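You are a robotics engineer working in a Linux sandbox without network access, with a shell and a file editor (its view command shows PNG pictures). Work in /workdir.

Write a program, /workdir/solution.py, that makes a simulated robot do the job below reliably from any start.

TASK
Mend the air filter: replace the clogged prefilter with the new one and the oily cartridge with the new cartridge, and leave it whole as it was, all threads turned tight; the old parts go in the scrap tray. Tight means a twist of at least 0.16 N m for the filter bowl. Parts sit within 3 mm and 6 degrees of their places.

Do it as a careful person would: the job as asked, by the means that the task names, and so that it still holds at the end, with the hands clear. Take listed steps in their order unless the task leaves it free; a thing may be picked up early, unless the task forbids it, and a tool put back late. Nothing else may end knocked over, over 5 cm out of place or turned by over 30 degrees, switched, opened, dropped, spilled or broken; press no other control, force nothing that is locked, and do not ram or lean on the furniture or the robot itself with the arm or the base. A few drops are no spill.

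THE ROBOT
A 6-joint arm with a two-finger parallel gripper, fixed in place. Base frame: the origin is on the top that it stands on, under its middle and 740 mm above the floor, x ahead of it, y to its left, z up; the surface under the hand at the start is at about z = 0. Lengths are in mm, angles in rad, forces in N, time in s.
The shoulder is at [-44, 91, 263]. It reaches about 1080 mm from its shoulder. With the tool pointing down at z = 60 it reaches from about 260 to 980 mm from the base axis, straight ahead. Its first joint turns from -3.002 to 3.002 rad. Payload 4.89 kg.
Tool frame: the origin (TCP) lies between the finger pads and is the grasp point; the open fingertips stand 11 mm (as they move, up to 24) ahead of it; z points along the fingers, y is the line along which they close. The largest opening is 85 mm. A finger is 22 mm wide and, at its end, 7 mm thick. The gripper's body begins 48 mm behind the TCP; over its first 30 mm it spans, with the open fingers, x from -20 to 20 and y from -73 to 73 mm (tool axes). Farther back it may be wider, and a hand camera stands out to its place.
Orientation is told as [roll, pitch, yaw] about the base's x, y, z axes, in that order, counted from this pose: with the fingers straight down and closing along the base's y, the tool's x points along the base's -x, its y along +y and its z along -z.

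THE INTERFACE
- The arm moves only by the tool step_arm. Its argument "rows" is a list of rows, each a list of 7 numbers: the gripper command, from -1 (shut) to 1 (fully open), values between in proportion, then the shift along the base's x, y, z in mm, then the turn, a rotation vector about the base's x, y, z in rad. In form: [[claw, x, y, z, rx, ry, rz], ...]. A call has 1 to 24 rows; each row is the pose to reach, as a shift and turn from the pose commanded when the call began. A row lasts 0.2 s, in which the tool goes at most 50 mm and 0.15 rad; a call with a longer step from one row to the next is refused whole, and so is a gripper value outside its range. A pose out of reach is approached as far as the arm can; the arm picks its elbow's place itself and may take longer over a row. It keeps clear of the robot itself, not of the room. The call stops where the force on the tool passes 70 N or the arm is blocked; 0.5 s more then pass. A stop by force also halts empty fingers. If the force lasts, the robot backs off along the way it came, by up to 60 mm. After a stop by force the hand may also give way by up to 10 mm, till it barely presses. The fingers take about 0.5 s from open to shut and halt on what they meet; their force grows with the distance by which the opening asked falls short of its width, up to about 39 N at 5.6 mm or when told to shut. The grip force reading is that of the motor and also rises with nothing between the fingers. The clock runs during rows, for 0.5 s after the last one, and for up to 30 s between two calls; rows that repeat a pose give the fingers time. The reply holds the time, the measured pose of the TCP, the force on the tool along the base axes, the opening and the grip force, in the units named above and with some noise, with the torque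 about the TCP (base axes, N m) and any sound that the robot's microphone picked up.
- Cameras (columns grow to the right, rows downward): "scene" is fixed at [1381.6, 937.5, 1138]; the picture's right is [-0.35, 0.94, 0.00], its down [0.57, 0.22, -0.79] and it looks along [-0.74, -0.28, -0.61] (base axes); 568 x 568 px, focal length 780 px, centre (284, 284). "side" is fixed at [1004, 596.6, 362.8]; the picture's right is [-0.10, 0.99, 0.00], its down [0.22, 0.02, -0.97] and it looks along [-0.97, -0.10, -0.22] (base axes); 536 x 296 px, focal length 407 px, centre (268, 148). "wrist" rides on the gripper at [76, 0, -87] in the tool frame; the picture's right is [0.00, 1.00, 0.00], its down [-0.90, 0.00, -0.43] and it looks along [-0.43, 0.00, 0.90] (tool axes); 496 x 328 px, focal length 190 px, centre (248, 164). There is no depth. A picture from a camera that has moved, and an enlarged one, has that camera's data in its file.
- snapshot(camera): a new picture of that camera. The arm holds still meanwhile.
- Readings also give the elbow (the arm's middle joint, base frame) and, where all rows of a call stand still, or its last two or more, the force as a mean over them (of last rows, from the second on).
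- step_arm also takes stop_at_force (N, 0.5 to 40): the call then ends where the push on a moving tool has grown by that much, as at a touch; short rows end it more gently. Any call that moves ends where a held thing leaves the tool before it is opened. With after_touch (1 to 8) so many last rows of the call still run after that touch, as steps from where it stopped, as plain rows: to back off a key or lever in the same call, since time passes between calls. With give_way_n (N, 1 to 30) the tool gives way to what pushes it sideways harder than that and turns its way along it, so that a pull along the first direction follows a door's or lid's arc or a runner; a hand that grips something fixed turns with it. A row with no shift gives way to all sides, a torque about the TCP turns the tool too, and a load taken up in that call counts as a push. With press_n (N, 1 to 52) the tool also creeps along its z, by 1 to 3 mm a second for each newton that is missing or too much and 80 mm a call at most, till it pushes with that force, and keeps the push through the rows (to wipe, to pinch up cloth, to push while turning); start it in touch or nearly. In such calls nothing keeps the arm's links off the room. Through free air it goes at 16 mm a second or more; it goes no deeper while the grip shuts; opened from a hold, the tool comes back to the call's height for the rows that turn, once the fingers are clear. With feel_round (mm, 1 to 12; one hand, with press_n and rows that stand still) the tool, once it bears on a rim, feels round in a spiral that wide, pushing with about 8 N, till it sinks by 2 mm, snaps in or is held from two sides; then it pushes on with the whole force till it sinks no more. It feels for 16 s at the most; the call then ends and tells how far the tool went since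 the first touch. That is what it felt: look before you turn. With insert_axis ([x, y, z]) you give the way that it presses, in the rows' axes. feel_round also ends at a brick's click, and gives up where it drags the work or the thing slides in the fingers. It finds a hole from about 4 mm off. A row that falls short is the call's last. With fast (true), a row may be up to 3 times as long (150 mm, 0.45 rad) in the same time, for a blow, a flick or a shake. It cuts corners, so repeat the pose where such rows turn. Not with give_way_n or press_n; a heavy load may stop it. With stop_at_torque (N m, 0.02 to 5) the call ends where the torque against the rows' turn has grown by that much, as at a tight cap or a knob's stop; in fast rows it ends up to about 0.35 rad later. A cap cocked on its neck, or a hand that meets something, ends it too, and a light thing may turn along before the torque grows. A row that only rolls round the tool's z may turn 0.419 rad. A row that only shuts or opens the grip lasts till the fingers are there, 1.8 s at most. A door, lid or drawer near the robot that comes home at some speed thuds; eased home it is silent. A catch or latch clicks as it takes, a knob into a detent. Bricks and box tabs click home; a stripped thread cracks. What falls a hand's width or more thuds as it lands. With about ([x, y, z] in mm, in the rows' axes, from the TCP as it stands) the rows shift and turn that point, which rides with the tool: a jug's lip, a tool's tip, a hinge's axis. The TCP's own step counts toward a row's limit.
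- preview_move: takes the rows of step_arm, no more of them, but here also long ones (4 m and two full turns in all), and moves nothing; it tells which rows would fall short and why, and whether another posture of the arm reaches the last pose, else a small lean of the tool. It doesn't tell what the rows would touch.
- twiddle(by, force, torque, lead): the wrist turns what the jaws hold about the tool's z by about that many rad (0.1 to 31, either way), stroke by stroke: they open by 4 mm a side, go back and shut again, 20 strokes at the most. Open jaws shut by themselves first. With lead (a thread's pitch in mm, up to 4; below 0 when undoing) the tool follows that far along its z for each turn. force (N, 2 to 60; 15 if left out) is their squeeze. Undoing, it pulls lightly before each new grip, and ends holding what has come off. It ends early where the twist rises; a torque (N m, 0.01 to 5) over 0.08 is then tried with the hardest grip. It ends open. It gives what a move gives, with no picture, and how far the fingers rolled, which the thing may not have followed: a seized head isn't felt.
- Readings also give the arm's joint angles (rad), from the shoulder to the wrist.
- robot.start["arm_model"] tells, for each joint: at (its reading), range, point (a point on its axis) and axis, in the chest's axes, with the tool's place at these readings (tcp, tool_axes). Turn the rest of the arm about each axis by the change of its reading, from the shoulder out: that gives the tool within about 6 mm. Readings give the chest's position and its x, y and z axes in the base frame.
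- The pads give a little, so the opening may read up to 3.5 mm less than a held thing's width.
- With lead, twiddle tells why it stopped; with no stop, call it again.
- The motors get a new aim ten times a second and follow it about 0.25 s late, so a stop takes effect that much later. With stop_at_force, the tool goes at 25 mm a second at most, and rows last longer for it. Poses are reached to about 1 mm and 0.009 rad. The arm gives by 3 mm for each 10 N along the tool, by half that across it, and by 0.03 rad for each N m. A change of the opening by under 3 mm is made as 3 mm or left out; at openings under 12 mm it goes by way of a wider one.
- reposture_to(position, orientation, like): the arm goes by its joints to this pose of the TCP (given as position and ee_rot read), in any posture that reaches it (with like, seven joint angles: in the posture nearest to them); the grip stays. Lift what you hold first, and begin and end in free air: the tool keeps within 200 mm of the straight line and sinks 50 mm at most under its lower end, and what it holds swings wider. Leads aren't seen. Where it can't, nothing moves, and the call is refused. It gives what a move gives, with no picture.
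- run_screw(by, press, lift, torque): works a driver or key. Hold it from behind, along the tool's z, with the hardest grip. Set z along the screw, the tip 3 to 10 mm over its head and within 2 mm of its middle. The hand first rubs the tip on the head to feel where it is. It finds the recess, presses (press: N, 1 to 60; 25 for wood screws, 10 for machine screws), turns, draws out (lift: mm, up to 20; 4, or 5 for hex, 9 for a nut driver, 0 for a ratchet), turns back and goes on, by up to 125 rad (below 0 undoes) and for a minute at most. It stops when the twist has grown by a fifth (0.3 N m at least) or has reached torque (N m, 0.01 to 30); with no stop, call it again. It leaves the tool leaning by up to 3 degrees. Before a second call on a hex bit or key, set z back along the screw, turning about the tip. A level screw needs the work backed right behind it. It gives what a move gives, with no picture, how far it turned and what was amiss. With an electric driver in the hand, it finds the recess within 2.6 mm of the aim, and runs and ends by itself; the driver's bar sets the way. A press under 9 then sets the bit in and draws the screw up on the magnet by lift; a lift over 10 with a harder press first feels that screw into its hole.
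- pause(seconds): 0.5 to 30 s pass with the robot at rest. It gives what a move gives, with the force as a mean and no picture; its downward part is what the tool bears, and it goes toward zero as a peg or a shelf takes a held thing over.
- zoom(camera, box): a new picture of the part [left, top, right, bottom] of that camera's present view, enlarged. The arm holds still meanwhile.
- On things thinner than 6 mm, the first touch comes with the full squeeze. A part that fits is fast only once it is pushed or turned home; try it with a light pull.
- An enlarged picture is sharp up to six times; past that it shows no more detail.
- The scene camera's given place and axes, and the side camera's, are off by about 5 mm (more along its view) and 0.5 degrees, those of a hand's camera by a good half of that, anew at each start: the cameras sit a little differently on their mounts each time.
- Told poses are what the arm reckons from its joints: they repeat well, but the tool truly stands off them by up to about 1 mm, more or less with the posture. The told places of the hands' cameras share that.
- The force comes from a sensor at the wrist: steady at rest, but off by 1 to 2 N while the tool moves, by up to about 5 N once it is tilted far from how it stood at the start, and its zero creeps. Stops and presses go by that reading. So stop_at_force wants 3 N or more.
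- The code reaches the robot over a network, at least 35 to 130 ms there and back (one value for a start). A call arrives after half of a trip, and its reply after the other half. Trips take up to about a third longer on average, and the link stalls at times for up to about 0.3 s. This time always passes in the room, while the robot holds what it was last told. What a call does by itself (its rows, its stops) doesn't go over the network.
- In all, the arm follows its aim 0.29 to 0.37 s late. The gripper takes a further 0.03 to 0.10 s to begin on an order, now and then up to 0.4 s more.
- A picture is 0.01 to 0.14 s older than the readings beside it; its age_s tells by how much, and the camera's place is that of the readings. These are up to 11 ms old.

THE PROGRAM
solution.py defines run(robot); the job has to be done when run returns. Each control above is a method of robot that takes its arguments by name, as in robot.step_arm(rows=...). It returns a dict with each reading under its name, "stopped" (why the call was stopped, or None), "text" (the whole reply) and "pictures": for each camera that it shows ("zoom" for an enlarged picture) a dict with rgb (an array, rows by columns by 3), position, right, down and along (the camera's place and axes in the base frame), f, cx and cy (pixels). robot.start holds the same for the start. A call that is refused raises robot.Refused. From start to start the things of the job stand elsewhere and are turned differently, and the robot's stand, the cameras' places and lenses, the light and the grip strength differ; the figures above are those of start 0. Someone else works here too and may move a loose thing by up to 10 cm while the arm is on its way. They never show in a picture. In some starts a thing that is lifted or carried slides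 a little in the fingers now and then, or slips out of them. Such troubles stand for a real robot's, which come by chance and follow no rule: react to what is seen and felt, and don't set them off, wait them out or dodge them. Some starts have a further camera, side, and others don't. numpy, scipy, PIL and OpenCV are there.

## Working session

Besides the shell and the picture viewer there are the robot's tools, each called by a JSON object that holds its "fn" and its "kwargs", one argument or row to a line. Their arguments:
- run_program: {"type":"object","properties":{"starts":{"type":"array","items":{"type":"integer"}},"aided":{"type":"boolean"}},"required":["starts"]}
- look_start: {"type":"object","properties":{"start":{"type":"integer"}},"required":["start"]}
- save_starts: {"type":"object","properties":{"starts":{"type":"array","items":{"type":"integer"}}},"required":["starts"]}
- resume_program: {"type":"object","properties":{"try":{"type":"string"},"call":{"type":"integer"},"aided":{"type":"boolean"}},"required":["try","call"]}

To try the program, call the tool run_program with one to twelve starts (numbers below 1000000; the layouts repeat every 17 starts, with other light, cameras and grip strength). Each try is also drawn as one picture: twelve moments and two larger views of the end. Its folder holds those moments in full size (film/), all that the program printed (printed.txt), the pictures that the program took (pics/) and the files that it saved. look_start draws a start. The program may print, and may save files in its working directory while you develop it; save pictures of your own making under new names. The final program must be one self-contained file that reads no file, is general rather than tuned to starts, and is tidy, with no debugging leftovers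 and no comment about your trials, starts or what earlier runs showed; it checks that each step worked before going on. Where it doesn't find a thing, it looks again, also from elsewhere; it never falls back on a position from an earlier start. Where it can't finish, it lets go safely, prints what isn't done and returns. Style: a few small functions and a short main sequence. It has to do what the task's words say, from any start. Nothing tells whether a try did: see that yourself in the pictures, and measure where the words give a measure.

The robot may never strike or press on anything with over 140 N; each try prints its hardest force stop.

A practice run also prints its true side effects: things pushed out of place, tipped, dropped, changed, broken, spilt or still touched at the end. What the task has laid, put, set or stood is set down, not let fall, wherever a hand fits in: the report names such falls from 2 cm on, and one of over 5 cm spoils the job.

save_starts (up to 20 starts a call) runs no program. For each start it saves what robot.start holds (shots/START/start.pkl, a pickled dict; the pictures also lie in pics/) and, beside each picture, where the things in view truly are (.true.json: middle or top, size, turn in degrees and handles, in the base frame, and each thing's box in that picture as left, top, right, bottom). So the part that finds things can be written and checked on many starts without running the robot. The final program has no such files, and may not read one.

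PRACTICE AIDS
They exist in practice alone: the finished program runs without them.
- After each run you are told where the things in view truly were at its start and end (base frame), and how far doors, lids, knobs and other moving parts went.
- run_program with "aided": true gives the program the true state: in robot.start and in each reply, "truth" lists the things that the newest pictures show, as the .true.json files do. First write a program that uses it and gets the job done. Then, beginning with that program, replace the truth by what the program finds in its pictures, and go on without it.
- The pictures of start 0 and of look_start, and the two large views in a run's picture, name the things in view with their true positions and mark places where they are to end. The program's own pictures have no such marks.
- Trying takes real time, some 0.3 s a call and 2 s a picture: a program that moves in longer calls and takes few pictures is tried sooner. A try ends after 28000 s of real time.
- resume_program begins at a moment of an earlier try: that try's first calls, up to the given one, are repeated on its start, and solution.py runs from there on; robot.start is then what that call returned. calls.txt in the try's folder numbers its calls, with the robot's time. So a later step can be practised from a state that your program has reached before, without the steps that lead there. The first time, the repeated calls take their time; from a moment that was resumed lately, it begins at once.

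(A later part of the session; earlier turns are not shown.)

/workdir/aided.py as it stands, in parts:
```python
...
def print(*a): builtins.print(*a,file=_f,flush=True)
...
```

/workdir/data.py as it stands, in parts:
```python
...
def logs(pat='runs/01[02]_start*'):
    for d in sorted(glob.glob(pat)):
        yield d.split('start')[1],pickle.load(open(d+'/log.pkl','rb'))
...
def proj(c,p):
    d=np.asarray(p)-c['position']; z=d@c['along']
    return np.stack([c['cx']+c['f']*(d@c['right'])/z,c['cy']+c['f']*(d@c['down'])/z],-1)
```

View /tmp/a.png

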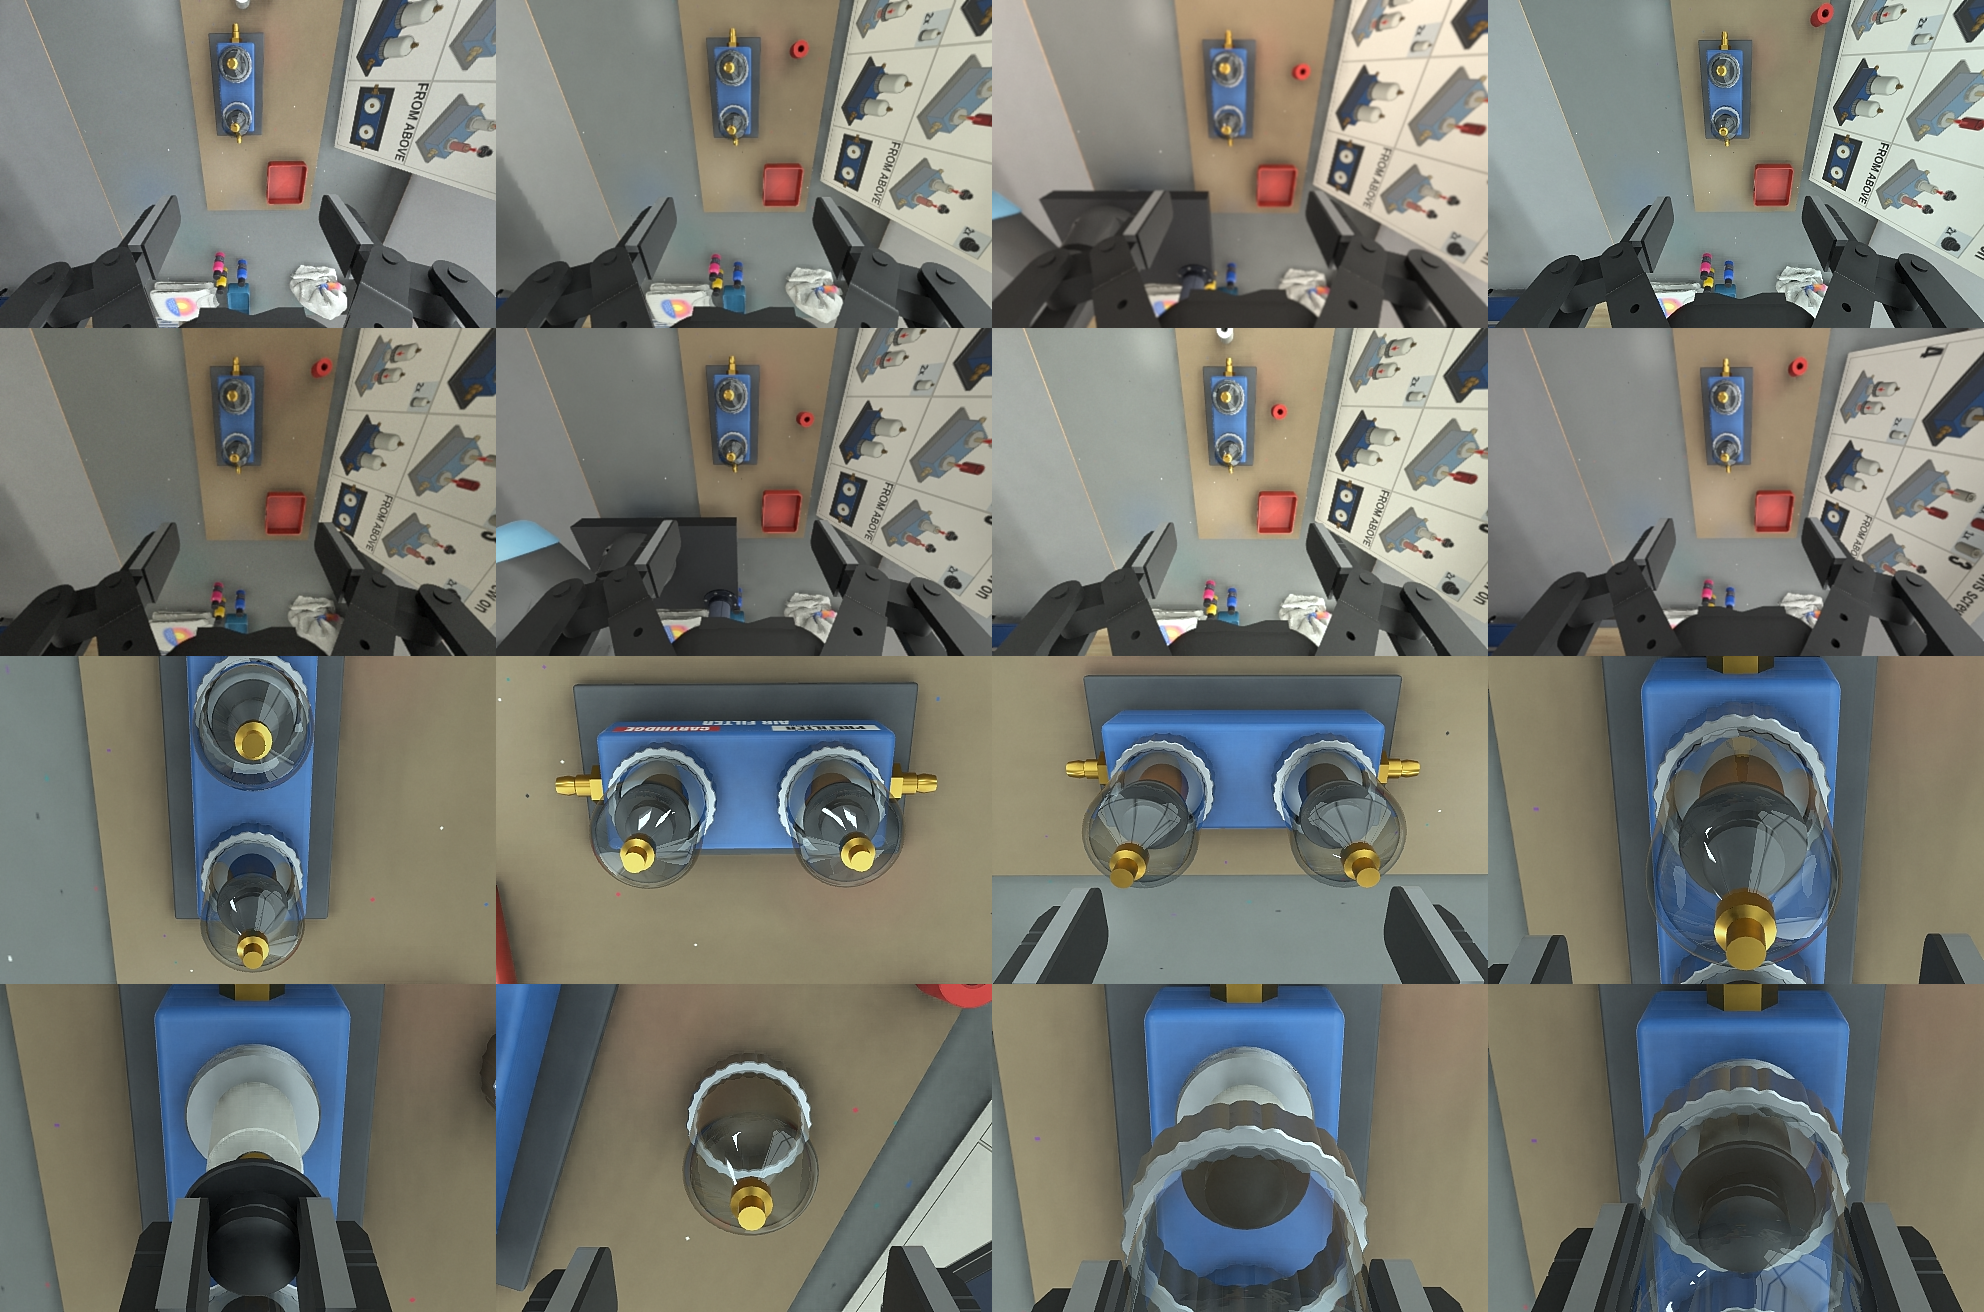

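```bash
cd /workdir; cat > eng.py <<'E'
import math
import cv2
import numpy as np
from scipy.optimize import least_squares, minimize
from scipy.spatial.transform import Rotation as Rot
UP=np.array([0,0,1.])
class View:
    def __init__(self, picture, mount=None):
        self.rgb = picture['rgb']
        self.f = picture['f']
        self.centre = np.array([picture['cx'], picture['cy']]) - 0.5
        self.told = np.array(picture['position'], float), np.array([picture[k] for k in ('right', 'down', 'along')], float)
        self.slopes = {}
        self.set_mount(np.zeros(6) if mount is None else mount)
    def set_mount(self, mount):
        eye, axes = self.told
        self.eye = eye + mount[:3] @ axes
        self.axes = Rot.from_rotvec(mount[3:]).as_matrix() @ axes
    def project(self, points):
        q = (points - self.eye) @ self.axes.T
        return self.centre + self.f * q[..., :2] / np.maximum(q[..., 2:], 1.0)
    def ground(self, pixels, z):
        q = (np.asarray(pixels, float) - self.centre) / self.f
        rays = q @ self.axes[:2] + self.axes[2]
        return self.eye + rays * (z - self.eye[2]) / np.minimum(rays[..., 2:], -1e-3)
    def edges(self, points, normals, blur):
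        if blur not in self.slopes:
            soft = cv2.GaussianBlur(self.rgb.astype(np.float32), (0, 0), blur)
            self.slopes[blur] = [cv2.Sobel(soft, -1, i, 1 - i) * (blur / 8 * 2.5) for i in (1, 0)]
        at = self.project(points).astype(np.float32)
        gx, gy = (cv2.remap(s, at[..., 0], at[..., 1], cv2.INTER_LINEAR) for s in self.slopes[blur])
        nx, ny = normals[:, :1], normals[:, 1:]
        across = np.linalg.norm(gx * nx + gy * ny, axis=-1)
        along = np.linalg.norm(gx * ny - gy * nx, axis=-1)
        step = np.maximum(across - 0.7*along, 0)
        return step / (step + 30)
def frame(axis):
    a=np.cross(axis,[1,0,0] if abs(axis[0])<0.8 else [0,1,0]); a/=np.linalg.norm(a)
    return np.array([a,np.cross(axis,a),axis])
def outline(shape, view, base, axis=UP):
    """shape: (r, z0, z1, which)"""
    F=frame(axis); eye=F@(view.eye-base); d=math.hypot(*eye[:2]); az=math.atan2(eye[1],eye[0])
    P=[];T=[]
    for r,z0,z1,*_ in shape:
        t=np.linspace(0,2*math.pi,int(24+2.5*r),endpoint=False)
        for z in {z0,z1}:
            P.append(np.c_[r*np.cos(t),r*np.sin(t),np.full(len(t),z)]); T.append(np.c_[-np.sin(t),np.cos(t),0*t])
        if d>r and z1>z0:
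            n=int((z1-z0)*d/math.hypot(d,eye[2]-z1)/1.5)+1
            zs=z0+(z1-z0)*(np.arange(n)+.5)/n
            for s in(-1,1):
                a=az+s*math.acos(r/d)
                P.append(np.c_[np.full(n,r*math.cos(a)),np.full(n,r*math.sin(a)),zs]); T.append(np.tile(UP,(n,1)))
    P=np.vstack(P);T=np.vstack(T); ray=eye-P; seen=np.ones(len(P),bool)
    for r,z0,z1,*_ in shape:
        if z1<=z0: continue
        ts=np.sort(np.clip((np.array([[z0+.05],[z1-.05]])-P[:,2])/ray[:,2],0,1),axis=0)
        t=np.clip(-(P[:,:2]*ray[:,:2]).sum(1)/(ray[:,:2]**2).sum(1),ts[0],ts[1])
        seen&=~((ts[1]>ts[0])&(np.linalg.norm(P[:,:2]+t[:,None]*ray[:,:2],axis=1)<r-.05))
    P=P[seen]@F+base;T=T[seen]@F
    t=view.project(P+T*.1)-view.project(P); t/=np.linalg.norm(t,axis=1,keepdims=True)+1e-9
    return P,np.c_[t[:,1],-t[:,0]]
def fit(shape,view,base,axis=UP,reach=8,plane=np.eye(3)[:2]):
    base=np.array(base,float); px=view.f/np.linalg.norm(view.eye-base-axis*shape[-1][2])
    for span,step in ((reach,0.7),(1.2,0.2),(0.25,0.05)):
        g=np.arange(-math.ceil(span/step),math.ceil(span/step)+1)*step
        offs=np.stack(np.meshgrid(g,g),-1).reshape(-1,2)@plane
        P,N=outline(shape,view,base,axis)
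        sc=view.edges(P+offs[:,None],N,round(max(1.2,0.7*step*px),1)).mean(1)
        base=base+offs[sc.argmax()]
    return base,sc.max()
def draw(view,shape,base,axis=UP,im=None,col=(0,255,0)):
    im=view.rgb.copy() if im is None else im
    for p in view.project(outline(shape,view,base,axis)[0]):
        u,v=np.round(p).astype(int)
        if 0<=u<im.shape[1] and 0<=v<im.shape[0]: im[v,u]=col
    return im
E
cat > t1.py <<'E'
from eng import *; from data import *
from PIL import Image
np.set_printoptions(precision=2,suppress=True,linewidth=200)
TIP=[(7,80,86),(4.5,86,95)]; RING=[(26.5,0,14)]
def calib(L,TIP,RING,verbose=False,zt=88,zr=14):
    V=[View(r['zoom']) for r in L if r['tag']=='calib']
    posts=[tr(L[0],n)[0]*[1,1,0]+[0,0,56] for n in('clogged prefilter','oily cartridge')] if tr(L[0],'oily cartridge') and tr(L[0],'clogged prefilter') else [p*[1,1,0]+[0,0,56] for p in tr(L[0],'filter bowl')]
    x=np.r_[np.zeros(6),posts[0][:2],posts[1][:2]]
    for it in range(2):
        obs=[];S=[]
        for v in V:
            v.set_mount(x[:6])
            for k in range(2):
                for sh,z in((TIP,zt),(RING,zr)):
                    b,s=fit(sh,v,np.r_[x[6+2*k:8+2*k],56],reach=8 if it==0 else 2); obs.append((v,k,56+z,v.project(b+UP*z),sh is TIP)); S.append(s)
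        def res(x):
            for v in V: v.set_mount(x[:6])
            return np.concatenate([v.ground(uv,z)[:2]-x[6+2*k:8+2*k] for v,k,z,uv,_ in obs]+[x[:3]*0.05,x[3:6]*30])
        o=least_squares(res,x,loss='soft_l1',f_scale=0.3,x_scale=[1,1,1,.01,.01,.01,1,1,1,1]); x=o.x
    r=res(x)[:-6].reshape(-1,2,2)
    return x,r,np.array(S).reshape(-1,2),V,posts
if __name__=='__main__':
  ims=[]
  for s,L in logs():
    x,r,S,V,posts=calib(L,TIP,RING)
    print(s,x[:3],np.degrees(x[3:6]),'err',x[6:8]-posts[0][:2],x[8:]-posts[1][:2],'d',round(np.linalg.norm(x[6:8]-x[8:]),2),'rms',np.sqrt((r**2).sum(2).mean(0)),'sc',S.min(0),S.mean(0))
    if s=='11':
        for v in V[1:5:2]+V[2:3]:
            im=None
            for k in range(2): im=draw(v,RING+TIP,np.r_[x[6+2*k:8+2*k],56],im=im)
            ims.append(cv2.resize(im,None,fx=1.3,fy=1.3))
  Image.fromarray(np.hstack(ims)).save('/tmp/a.png')
E
time python3 t1.py
```

```text
1 [-0.55 -1.5   1.05] [0.26 0.25 0.18] err [-1.5  -2.23] [0.57 2.16] d 88.71 rms [1.26 1.76] sc [0.48 0.25] [0.56 0.49]
2 [-0.4 -2.6 -1.7] [-0.    0.06  0.1 ] err [0.3  2.58] [ 1.16 -2.23] d 88.81 rms [1.28 2.09] sc [0.46 0.34] [0.55 0.49]
7 [0.26 2.4  3.67] [-0.41 -0.05  0.04] err [-1.06 -0.64] [-0.97 -0.62] d 83.92 rms [0.28 2.04] sc [0.4  0.25] [0.5 0.5]
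11 [-1.32 -1.54 -0.46] [-0.35 -0.13 -0.07] err [ 0.67 -0.2 ] [ 0.82 -0.2 ] d 84.0 rms [0.36 2.26] sc [0.42 0.42] [0.51 0.53]
12 [ 0.91 -2.18 -5.46] [ 0.28  0.05 -0.05] err [-2.2  -1.19] [1.76 2.73] d 90.43 rms [1.42 1.86] sc [0.47 0.28] [0.54 0.46]
13 [-0.96  1.13  2.01] [-0.4  0.   0. ] err [-0.24 -0.03] [-0.09 -0.19] d 83.85 rms [0.46 2.29] sc [0.39 0.3 ] [0.48 0.5 ]
14 [-0.38 -2.01  0.38] [0.21 0.19 0.03] err [-0.2  -0.17] [-0.33 -0.97] d 84.19 rms [0.32 1.23] sc [0.38 0.31] [0.48 0.51]
15 [-2.31  1.8  -8.83] [-0.35 -0.21 -0.07] err [-1.01 -0.42] [0.37 1.59] d 87.24 rms [1.21 2.13] sc [0.4  0.36] [0.54 0.52]
16 [ 0.83 -0.13  1.28] [-0.37  0.29  0.17] err [-1.64 -1.76] [0.   1.31] d 87.48 rms [1.18 1.92] sc [0.5  0.29] [0.57 0.48]
3 [-0.5  -2.29 -4.34] [-0.64 -0.07  0.01] err [-0.47 -0.26] [ 0.26 -0.05] d 85.51 rms [1.07 2.3 ] sc [0.42 0.47] [0.52 0.53]
4 [-1.9  -0.91 -5.  ] [ 0.51 -0.05  0.  ] err [-1.88 -1.83] [1.89 2.3 ] d 90.44 rms [1.34 1.38] sc [0.44 0.21] [0.53 0.46]
5 [ 0.37 -0.67  0.16] [-0.09 -0.02 -0.03] err [ 0.54 -0.87] [-0.27 -0.05] d 84.16 rms [0.32 1.56] sc [0.32 0.27] [0.46 0.48]
6 [-1.08  0.18 -9.52] [-0.48  0.07  0.06] err [-0.21  1.71] [ 0.18 -0.77] d 86.49 rms [1.09 2.23] sc [0.42 0.42] [0.53 0.52]
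8 [-0.76  0.03 -2.03] [ 0.01 -0.14 -0.17] err [-2.09 -0.54] [0.79 1.36] d 88.25 rms [1.11 2.48] sc [0.47 0.26] [0.55 0.48]
9 [-1.19  0.21  4.84] [-0.4  -0.06 -0.05] err [ 0.03 -0.04] [-0.07 -0.65] d 84.61 rms [0.57 2.42] sc [0.39 0.32] [0.51 0.53]
real	0m10.756s
user	0m9.717s
sys	0m0.555s
```

View /tmp/a.png

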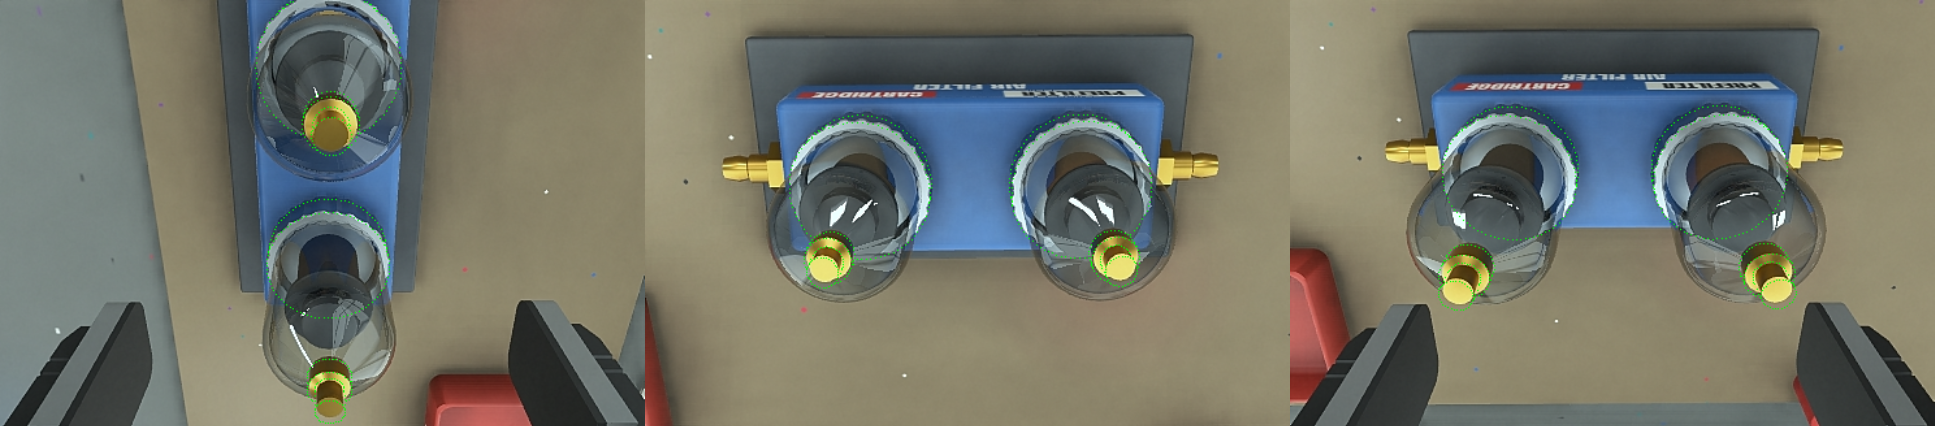

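```bash
cd /workdir; cat > t2.py <<'E'
from eng import *; import json
from PIL import Image
def load(f):
    c=json.load(open(f+'.json')); c['rgb']=np.array(Image.open(f+'.png').convert('RGB')); return View(c)
def rect(v,P,z0,z1,R,k=9):
    d=np.array(P)-v.eye[:2]; d/=np.linalg.norm(d); s=np.array([d[1],-d[0],0])
    xs=np.arange(-R*k,R*k)/k; zs=np.arange(z1*k,z0*k,-1)/k
    X,Z=np.meshgrid(xs,zs); pts=np.r_[P,0]+X[...,None]*s+Z[...,None]*UP
    at=v.project(pts).astype(np.float32); im=cv2.remap(v.rgb,at[...,0],at[...,1],cv2.INTER_CUBIC)
    im=(255*(im/255)**.7).astype(np.uint8)
    for z in range(z0,z1,5): cv2.line(im,(0,(z1-z)*k),(14,(z1-z)*k),(0,255,0)); cv2.putText(im,str(z),(16,(z1-z)*k+4),0,.35,(255,255,0))
    for x in range(-R,R,5): cv2.line(im,((x+R)*k,0),((x+R)*k,10),(0,255,0))
    return im
a=rect(load('runs/005_start0/pics/037_zoom'),[232.5,533.8],65,165,40,7)
b=rect(load('runs/005_start0/pics/037_zoom'),[173.3,474.3],45,145,40,7)
c=rect(load('runs/005_start0/pics/021_zoom'),[174.5,474],100,200,40,7)
Image.fromarray(np.hstack([a,b,c])).save('/tmp/a.png')
E
python3 t2.py
```

```text
(no output)
```

View /tmp/a.png

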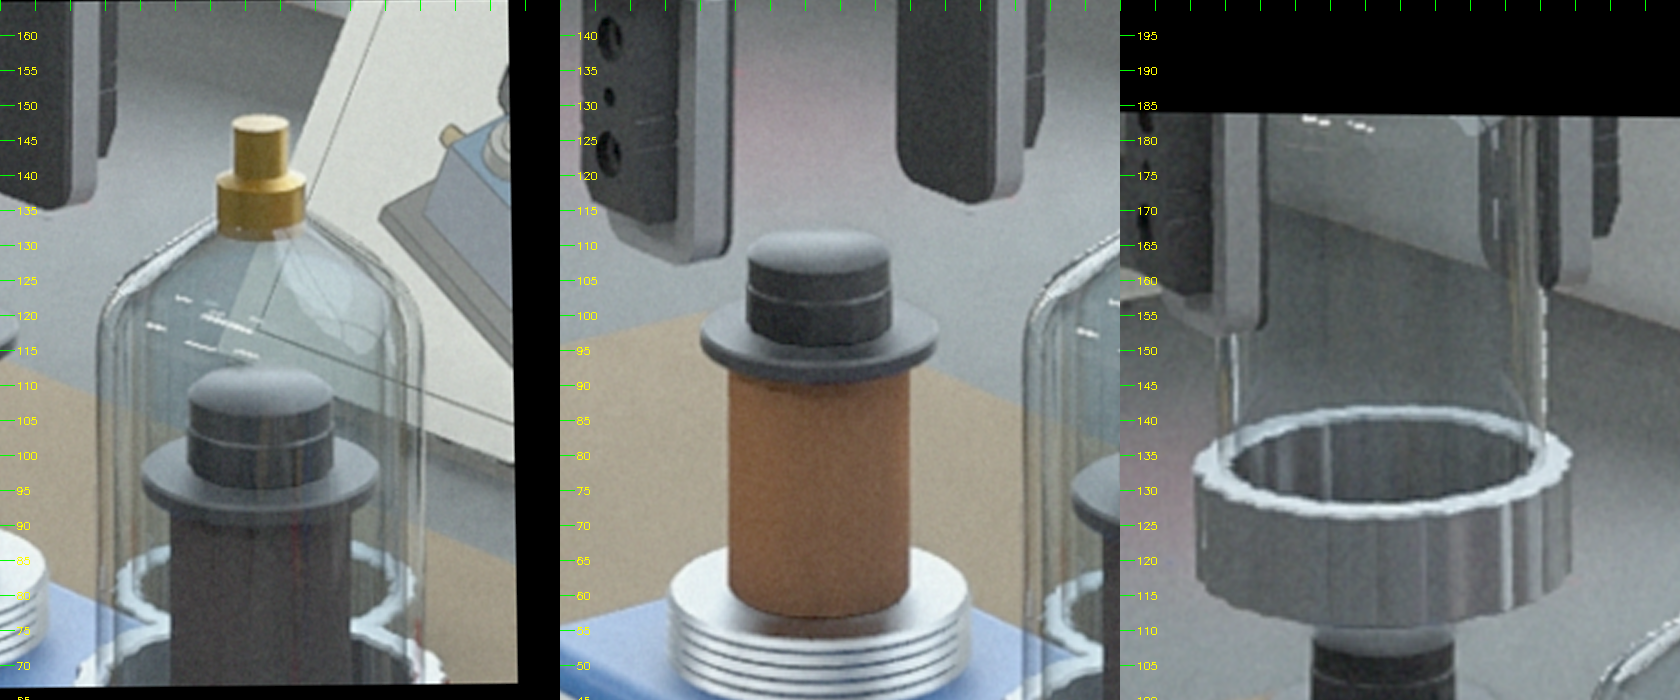

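```bash
cd /workdir; cat > t1.py <<'E'
from eng import *; from data import *
import pickle
np.set_printoptions(precision=2,suppress=True,linewidth=200)
def calib(L,TIP,zt=88):
    V=[View(r['zoom']) for r in L if r['tag']=='calib']
    posts=[p*[1,1,0]+[0,0,56] for p in tr(L[0],'filter bowl')]
    x=np.r_[np.zeros(6),posts[0][:2],posts[1][:2]]
    for it in range(2):
        obs=[];S=[]
        for v in V:
            v.set_mount(x[:6])
            for k in range(2):
                b,s=fit(TIP,v,np.r_[x[6+2*k:8+2*k],56],reach=8 if it==0 else 2); obs.append((v,k,56+zt,v.project(b+UP*zt))); S.append(s)
        def res(x):
            for v in V: v.set_mount(x[:6])
            return np.concatenate([v.ground(uv,z)[:2]-x[6+2*k:8+2*k] for v,k,z,uv in obs]+[x[:3]*0.05,x[3:6]*30])
        o=least_squares(res,x,loss='soft_l1',f_scale=0.3,x_scale=[1,1,1,.01,.01,.01,1,1,1,1]); x=o.x
    r=res(x)[:-6].reshape(-1,2)
    return x,r,np.array(S),V,posts
if __name__=='__main__':
  out={};items=[]
  TIP=[(6.4,80,86.5),(4,87.5,95)]
  for s,L in logs():
    x,r,S,V,posts=calib(L,TIP); out[s]=x
    print(s,x[:3],np.degrees(x[3:6]),'err',x[6:8]-posts[0][:2],x[8:]-posts[1][:2],'d %.2f rms %.2f max %.2f sc %.2f %.2f'%(np.linalg.norm(x[6:8]-x[8:]),np.sqrt((r**2).sum(1).mean()),abs(r).max(),S.min(),S.mean()))
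    items+=[(V[i],np.r_[x[6+2*k:8+2*k],56]) for i,k in((1,1),(2,0),(5,1))]
  pickle.dump(out,open('mounts.pkl','wb'))
  def f(p): return -np.mean([fit([(p[0],p[1],p[2]),(p[3],p[4],95)],v,b,reach=0.1)[1] for v,b in items[::2]])
  p=np.array([6.4,80,86.5,4,87.5])
  for it in range(2):
    for i in range(5):
        c=[p+np.eye(5)[i]*d*(.1 if i in(0,3) else .4) for d in(-2,-1,0,1,2)]; sc=[f(q) for q in c]; p=c[np.argmin(sc)]
    print(p,min(sc))
E
time python3 t1.py
```

```text
1 [-1.24 -0.2   7.81] [ 0.24 -0.05 -0.06] err [-0.1  -0.49] [-0.87  0.29] d 84.15 rms 0.09 max 0.14 sc 0.56 0.65
2 [-0.11 -0.98  5.8 ] [-0.12  0.23  0.11] err [0.08 0.17] [0.71 0.3 ] d 83.87 rms 0.19 max 0.30 sc 0.54 0.63
7 [0.28 2.53 1.92] [-0.27 -0.04  0.02] err [-0.75 -0.66] [-1.01 -0.53] d 84.26 rms 0.19 max 0.29 sc 0.53 0.62
11 [-1.39 -1.69 -1.58] [-0.08 -0.12 -0.07] err [ 0.34 -0.2 ] [ 0.6  -0.12] d 83.92 rms 0.13 max 0.15 sc 0.61 0.67
12 [0.57 0.36 4.4 ] [-0.12 -0.04 -0.01] err [0.07 0.9 ] [-0.55  0.22] d 83.93 rms 0.08 max 0.10 sc 0.53 0.61
13 [-1.12  0.59  0.42] [ 0.  0. -0.] err [-0.15  0.48] [-0.14  0.07] d 83.99 rms 0.20 max 0.32 sc 0.54 0.63
14 [-0.63 -1.21 -1.45] [0.15 0.13 0.06] err [-0.22 -0.3 ] [-0.28 -0.92] d 84.37 rms 0.15 max 0.24 sc 0.56 0.64
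15 [-2.24  1.68 -3.91] [-0.03 -0.24 -0.13] err [-0.14  0.62] [-1.03 -0.06] d 83.75 rms 0.16 max 0.38 sc 0.48 0.63
16 [0.42 0.04 6.17] [-0.05  0.17  0.06] err [-0.38 -0.55] [-0.95 -0.18] d 84.00 rms 0.12 max 0.17 sc 0.56 0.64
3 [-0.35 -3.45 -2.18] [ 0.1   0.04 -0.01] err [0.46 0.12] [-0.01 -0.48] d 84.09 rms 0.20 max 0.29 sc 0.55 0.64
4 [-1.43  1.79  4.32] [ 0.03  0.08 -0.  ] err [0.28 0.31] [-0.2 -0.4] d 84.01 rms 0.19 max 0.29 sc 0.52 0.60
5 [ 0.17  0.1  -0.81] [-0.14 -0.08 -0.03] err [ 0.48 -0.94] [-0.25 -0.21] d 84.15 rms 0.13 max 0.26 sc 0.47 0.59
6 [-0.94  0.12 -5.29] [-0.09  0.14  0.07] err [-0.5  0.5] [-0.05  0.75] d 83.75 rms 0.14 max 0.28 sc 0.51 0.61
8 [-0.44  1.15  4.02] [-0.02  0.02 -0.01] err [-0.34  0.69] [-0.53 -0.33] d 84.00 rms 0.17 max 0.28 sc 0.57 0.63
9 [-1.4  -0.23  4.56] [ 0.03 -0.1  -0.06] err [-0.13 -0.34] [-0.29 -0.5 ] d 84.16 rms 0.12 max 0.18 sc 0.55 0.66
[ 6.4 80.4 86.5  3.9 87.9] -0.6457683087279686
[ 6.4 80.8 86.9  3.9 87.9] -0.6472637246702617
real	0m13.547s
user	0m11.967s
sys	0m0.856s
```

```bash
cd /workdir && ls && cat aided.py
```

```text
__pycache__
aided.py
chk.py
data.py
eng.py
ex.py
mont.py
mounts.pkl
pics
runs
shots
solution.py
start0
t1.py
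t2.py
import math, pickle, time
import numpy as np
from scipy.spatial.transform import Rotation as Rot

import builtins
_f=open('out.txt','w')
def print(*a): builtins.print(*a,file=_f,flush=True)
def wrap(a): return (a+math.pi)%(2*math.pi)-math.pi
class Arm:
    def __init__(s,robot):
        s.robot=robot; s.state=robot.start; s.claw=1.0; s.sync(); s.heard=[]
    @property
    def pos(s): return np.array(s.state['position'],float)
    @property
    def rot(s): return Rot.from_euler('xyz',s.state['ee_rot'])
    def sync(s): s.aim=s.pos; s.aim_rot=s.rot
    def rows(s,rows,**k):
        s.state=s.robot.step_arm(rows=[[s.claw]+[float(x) for x in r] for r in rows],**k)
        if 'heard' in s.state: print('   heard',s.state['heard'],s.state['time_s'])
        if s.state['stopped']:
            if 'stop_at_force' not in k: print('   STOP',s.state['stopped'])
            s.aim=np.array([s.aim[0],s.aim[1],s.pos[2]]) if 'stop_at_force' in k else s.pos
        else:
            s.aim=s.aim+rows[-1][:3]; s.aim_rot=Rot.from_rotvec(rows[-1][3:])*s.aim_rot
        return s.state
    def go(s,p,yaw=None,v=40,**k):
        e=s.aim_rot.as_euler('xyz'); dy=0 if yaw is None else wrap(yaw-e[2])
        j=s.state['joint angles'][6]
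        if abs(j-dy)>2.95: dy-=math.copysign(2*math.pi,dy)
        p0=s.aim.copy(); d=np.array(p,float)-p0
        n=max(1,math.ceil(max(np.linalg.norm(d)/v,abs(dy)/0.14)))
        for a in range(0,n,24):
            rows=[]
            for i in range(a+1,min(n,a+24)+1):
                f=i/n; q=Rot.from_euler('xyz',[e[0]*(1-f),e[1]*(1-f),e[2]+dy*f])*s.aim_rot.inv()
                rows.append(np.r_[p0+d*f-s.aim,q.as_rotvec()])
            s.rows(rows,**k)
            if s.state['stopped']: return False
        if not k and abs(s.state['force'][2])<2.5:
            s.aim=s.aim+0.3*(s.pos-s.aim)
            s.aim_rot=Rot.from_rotvec(0.3*(s.rot*s.aim_rot.inv()).as_rotvec())*s.aim_rot
        return True
    def z(s,z,v=40,**k): return s.go([s.aim[0],s.aim[1],z],None,v,**k)
    def grip(s,w):
        s.claw=max(-1,min(1,w/42.5-1)); s.rows([np.zeros(6)]); return s.state['grip_width']
    def brief(s,tag):
        l=s.state
        print(tag,'t',l['time_s'],'p',l['position'],l['ee_rot'],'F',l['force'],'T',l['torque'][2],'w',l['grip_width'],'gf',l['grasp_force'],(l['stopped'] or '')[:50],l.get('fingers rolled',''),l.get('heard',''))

LOG=[]
class Abort(Exception): pass
def look(a,tag,pt=None,half=40,cam='wrist'):
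    r=a.robot.snapshot(camera=cam); c=r['pictures'][cam]
    rec=dict(tag=tag,pic=c,truth=r['truth'],pos=a.state['position'],rot=a.state['ee_rot'],w=a.state['grip_width'],t=a.state['time_s'])
    if pt is not None:
        d=np.array(pt)-c['position']; z=d@c['along']
        u=c['cx']+c['f']*(d@c['right'])/z; v=c['cy']+c['f']*(d@c['down'])/z
        H,W=c['rgb'].shape[:2]; h=min(H/2,max(H/12,half*c['f']/z)); w=h*W/H
        u=min(max(u,w),W-w); v=min(max(v,h),H-h)
        rec['zoom']=a.robot.zoom(camera=cam,box=[int(u-w),int(v-h),int(u+w),int(v+h)])['pictures']['zoom']
    LOG.append(rec); return r['truth']
def near(T,name,p=None):
    c=[t for t in T if t['name']==name]
    if not c: return None
    return c[0] if p is None else min(c,key=lambda t:np.linalg.norm(np.array(t.get('centre',t.get('top')))-p))
def C(t): return np.array(t.get('centre',t.get('top')),float)
K={'filter bowl':dict(off=58,h=95,w=46.5,open=66),'baffle':dict(off=28,h=15,w=20.7,open=45)}
EL=dict(off=33,h=34,w=26,open=50)
def inhand(a,name,tag,pic=True):
    k=K.get(name,EL)
    T=look(a,tag,a.pos+[0,0,-k['off']+k['h']/2-15] if pic else None,45)
    t=near(T,name,a.pos+[0,0,-k['off']+k['h']/2])
    rel=None if t is None else np.round(a.rot.inv().apply(C(t)-a.pos)+[0,0,k['off']-k['h']/2],1)
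    print('  inhand',tag,name,rel,t and t['tilt'],'w',a.state['grip_width'],'t',a.state['time_s'])
    if a.state['grip_width']<10:
        time.sleep(2)
        T=look(a,'drop',None); T=look(a,'drop',a.pos*[1,1,0],150,'scene')
        print('DROPPED',name,'from',a.pos,[(t['centre'],t['tilt'],t['yaw']) for t in T if t['name']==name]); raise Abort
    return a.rot.apply(rel*[1,1,0]) if rel is not None else np.zeros(3)
def run(robot):
    try: job(robot)
    except Abort: pass
    finally: pickle.dump(LOG,open('log.pkl','wb'))
def job(robot):
    a=Arm(robot); T=robot.start['truth']
    posts=[C(near(T,n))*[1,1,0] for n in ('clogged prefilter','oily cartridge')]
    U=posts[1]-posts[0]; U/=np.linalg.norm(U); V=np.array([-U[1],U[0],0]); th=math.atan2(U[1],U[0]); H=(posts[0]+posts[1])/2
    Z=np.array([0,0,1.])
    a.z(340); a.go(H+V*20+U*40+Z*340,th); look(a,'survey')
    for z,dy in ((260,0),(180,0),(180,1.57),(260,1.57),(260,-1.57),(180,-1.57)):
        yy=th+dy; a.go(H+Z*z,yy); look(a,'calib',H+Z*110,70)
    a.go(H+Z*220,th)
    def park(taken):
        T=look(a,'scene',None,cam='scene')
        obs=[C(t)*[1,1,0] for t in T if t['name'] in('new prefilter','new cartridge','baffle','filter bowl') and t['centre'][2]<70]+taken
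        best=None
        for u in range(-260,200,10):
            for v in (-50,-20,10,40,70,100,120):
                p=H+U*u+V*v
                dh=math.hypot(max(abs(u)-103,0),max(abs(v)-50,0)); dt=math.hypot(max(abs(u-215)-55,0),max(abs(v-110)-45,0))
                cl=min([dh+15,dt+15]+[np.linalg.norm(p-o)-15 for o in obs])
                if -103-140<u and abs(v)<70 and u>103: cl=min(cl,dh-40)
                sc=min(cl,75)-0.05*np.linalg.norm(p-a.pos*[1,1,0])
                if best is None or sc>best[0]: best=(sc,p)
        return best[1]
    def put(name,S,floor,yaw):
        k=K.get(name,EL); zt=max(a.aim[2],160+k['off']); a.z(zt); a.go(S+Z*zt,yaw); a.z(floor+k['off']+25); inhand(a,name,'over place')
        a.z(floor+k['off']-6,v=2.5,stop_at_force=4); a.brief(' set')
        a.grip(k['open']-6); a.z(200)
    def take(name,p):
        k=K.get(name,EL)
        for i in range(3):
            T=look(a,'scene',None,cam='scene'); t=near(T,name,p)
            if t is not None: 
                if np.linalg.norm((C(t)-p)[:2])>4: print('MOVED (before)',name,p,C(t))
                p=C(t)
            q=p*[1,1,0]; others=[C(o) for o in T if o['name'] in('new prefilter','new cartridge','baffle','filter bowl') and np.linalg.norm(C(o)-p)>5]
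            best=None
            for dy in np.arange(-3,3.01,0.2618):
                yaw=th+dy; X=-np.array([math.cos(yaw),math.sin(yaw),0]); Y=np.array([-math.sin(yaw),math.cos(yaw),0])
                if abs(wrap(math.atan2(q[1],q[0])-0.25-yaw))>2.6: continue
                cl=60
                for o in others:
                    pts=[q+Y*s*r for s in(-1,1) for r in((30,45) if o[2]<50 else (30,50,70))]+([q+X*80,q+X*50] if o[2]>50 else [])
                    cl=min([cl]+[np.linalg.norm((o-x)[:2])-(13 if o[2]<50 else 30) for x in pts])
                for s in(-1,1):
                    x=q+Y*s*42-H; cl=min(cl,math.hypot(max(abs(x@U)-103,0),max(abs(x@V)-30,0)))
                cl=min(cl,230-(q+X*95-H)@V)
                sc=min(cl,30)-2*abs(dy)
                if best is None or sc>best[0]: best=(sc,yaw)
            yaw=best[1]
            a.z(max(a.aim[2],200)); a.grip(k['open']); a.go(q+Z*a.aim[2],yaw); look(a,'far '+name)
            a.z(6+k['h']+45); T=look(a,'hover '+name,p,35 if k['h']<50 else 60); t=near(T,name,p)
            if t is None or np.linalg.norm((C(t)-p)[:2])>4: print('MOVED (hover)',name,p,t and C(t)); continue
            a.go(C(t)*[1,1,0]+Z*(6+k['off']),v=20); w=a.grip(0); a.brief(' took '+name)
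            if w>10: a.z(a.aim[2]+40); inhand(a,name,'lifted',False); return
            print('MISSED',name); a.grip(k['open'])
        raise Abort
    def post(i,tag):
        T=look(a,tag,posts[i]+Z*90,45); t=near(T,'filter head')
        if t is not None:
            y=math.radians(t['yaw']); q=C(t)*[1,1,0]+np.array([math.cos(y),math.sin(y),0])*(84*i-42)
            if np.linalg.norm(q-posts[i])>0.9: print('  head moved',posts[i],q)
            posts[i]=q
        return posts[i]
    for i,(old,new) in enumerate((('clogged prefilter','new prefilter'),('oily cartridge','new cartridge'))):
        a.z(200); a.grip(66); a.go(posts[i]+Z*200,th); a.z(175); P=post(i,'bowl on'); a.go(P+Z*114,v=20); a.grip(0); a.brief('bowl')
        for n in range(4):
            a.state=robot.twiddle(by=-25,force=30,lead=-2); a.brief(' undo')
            if a.state['grasp_force']>5: break
        a.sync(); a.claw=-1; a.z(185,v=15); inhand(a,'filter bowl','lifted')
        Sb=park([]); put('filter bowl',Sb,6,th)
        a.grip(45); a.go(posts[i]+Z*200,th); a.z(150); P=post(i,'baffle on'); a.go(P+Z*127,v=10); a.grip(0)
        for n in range(8):
            a.z(a.aim[2]+2,v=2); a.brief(' pull')
            if a.pos[2]>131: break
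        a.z(160,v=10); inhand(a,'baffle','lifted'); Sf=park([Sb]); put('baffle',Sf,6,th)
        a.grip(50); a.go(posts[i]+Z*200,th); a.z(145); P=post(i,'old on'); a.go(P+Z*98,v=15); a.grip(0); a.brief('old'); a.z(155,v=15); inhand(a,old,'lifted')
        T=look(a,'scene',None,cam='scene'); tr=C(near(T,'f scrap') or near(T,'scrap tray') or near(robot.start['truth'],'f scrap'))*[1,1,0]
        put(old,tr+U*(22-44*i),10,th)
        take(new,C(near(robot.start['truth'],new))); a.z(195); a.go(posts[i]+Z*195,th); a.z(152); P=post(i,'bare'); d=inhand(a,new,'over post')
        a.go(P-d+Z*150); a.z(92,v=2.5,stop_at_force=5); a.brief('new'); a.grip(45); a.z(145); post(i,'new on')
        take('baffle',Sf+Z*13); a.z(190); a.go(posts[i]+Z*190,th); a.z(150); P=post(i,'baffle over'); d=inhand(a,'baffle','over post')
        a.go(P-d+Z*145); a.z(124,v=1.5,stop_at_force=4); a.brief('baffle')
        a.rows([np.zeros(6)]*10,press_n=30); a.brief(' press')
        a.rows([np.zeros(6)]*5,press_n=2); a.brief(' ease'); a.sync()
        a.grip(45); a.z(200)
        take('filter bowl',Sb+Z*54); a.z(220); a.go(posts[i]+Z*220,th); a.z(180); P=post(i,'bowl over'); d=inhand(a,'filter bowl','over post')
        a.go(P-d+Z*135,v=10); look(a,'bowl low',P+Z*75,45); a.z(112,v=1.5,stop_at_force=4); a.brief('bowl')
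        for n in range(3):
            a.state=robot.twiddle(by=25,force=30,lead=2,torque=0.25); a.brief(' screw')
            if a.state['stopped']: break
        a.sync(); a.claw=0.55; a.z(200)
    a.go(H+Z*260,th); look(a,'end',H+Z*80,90)
```

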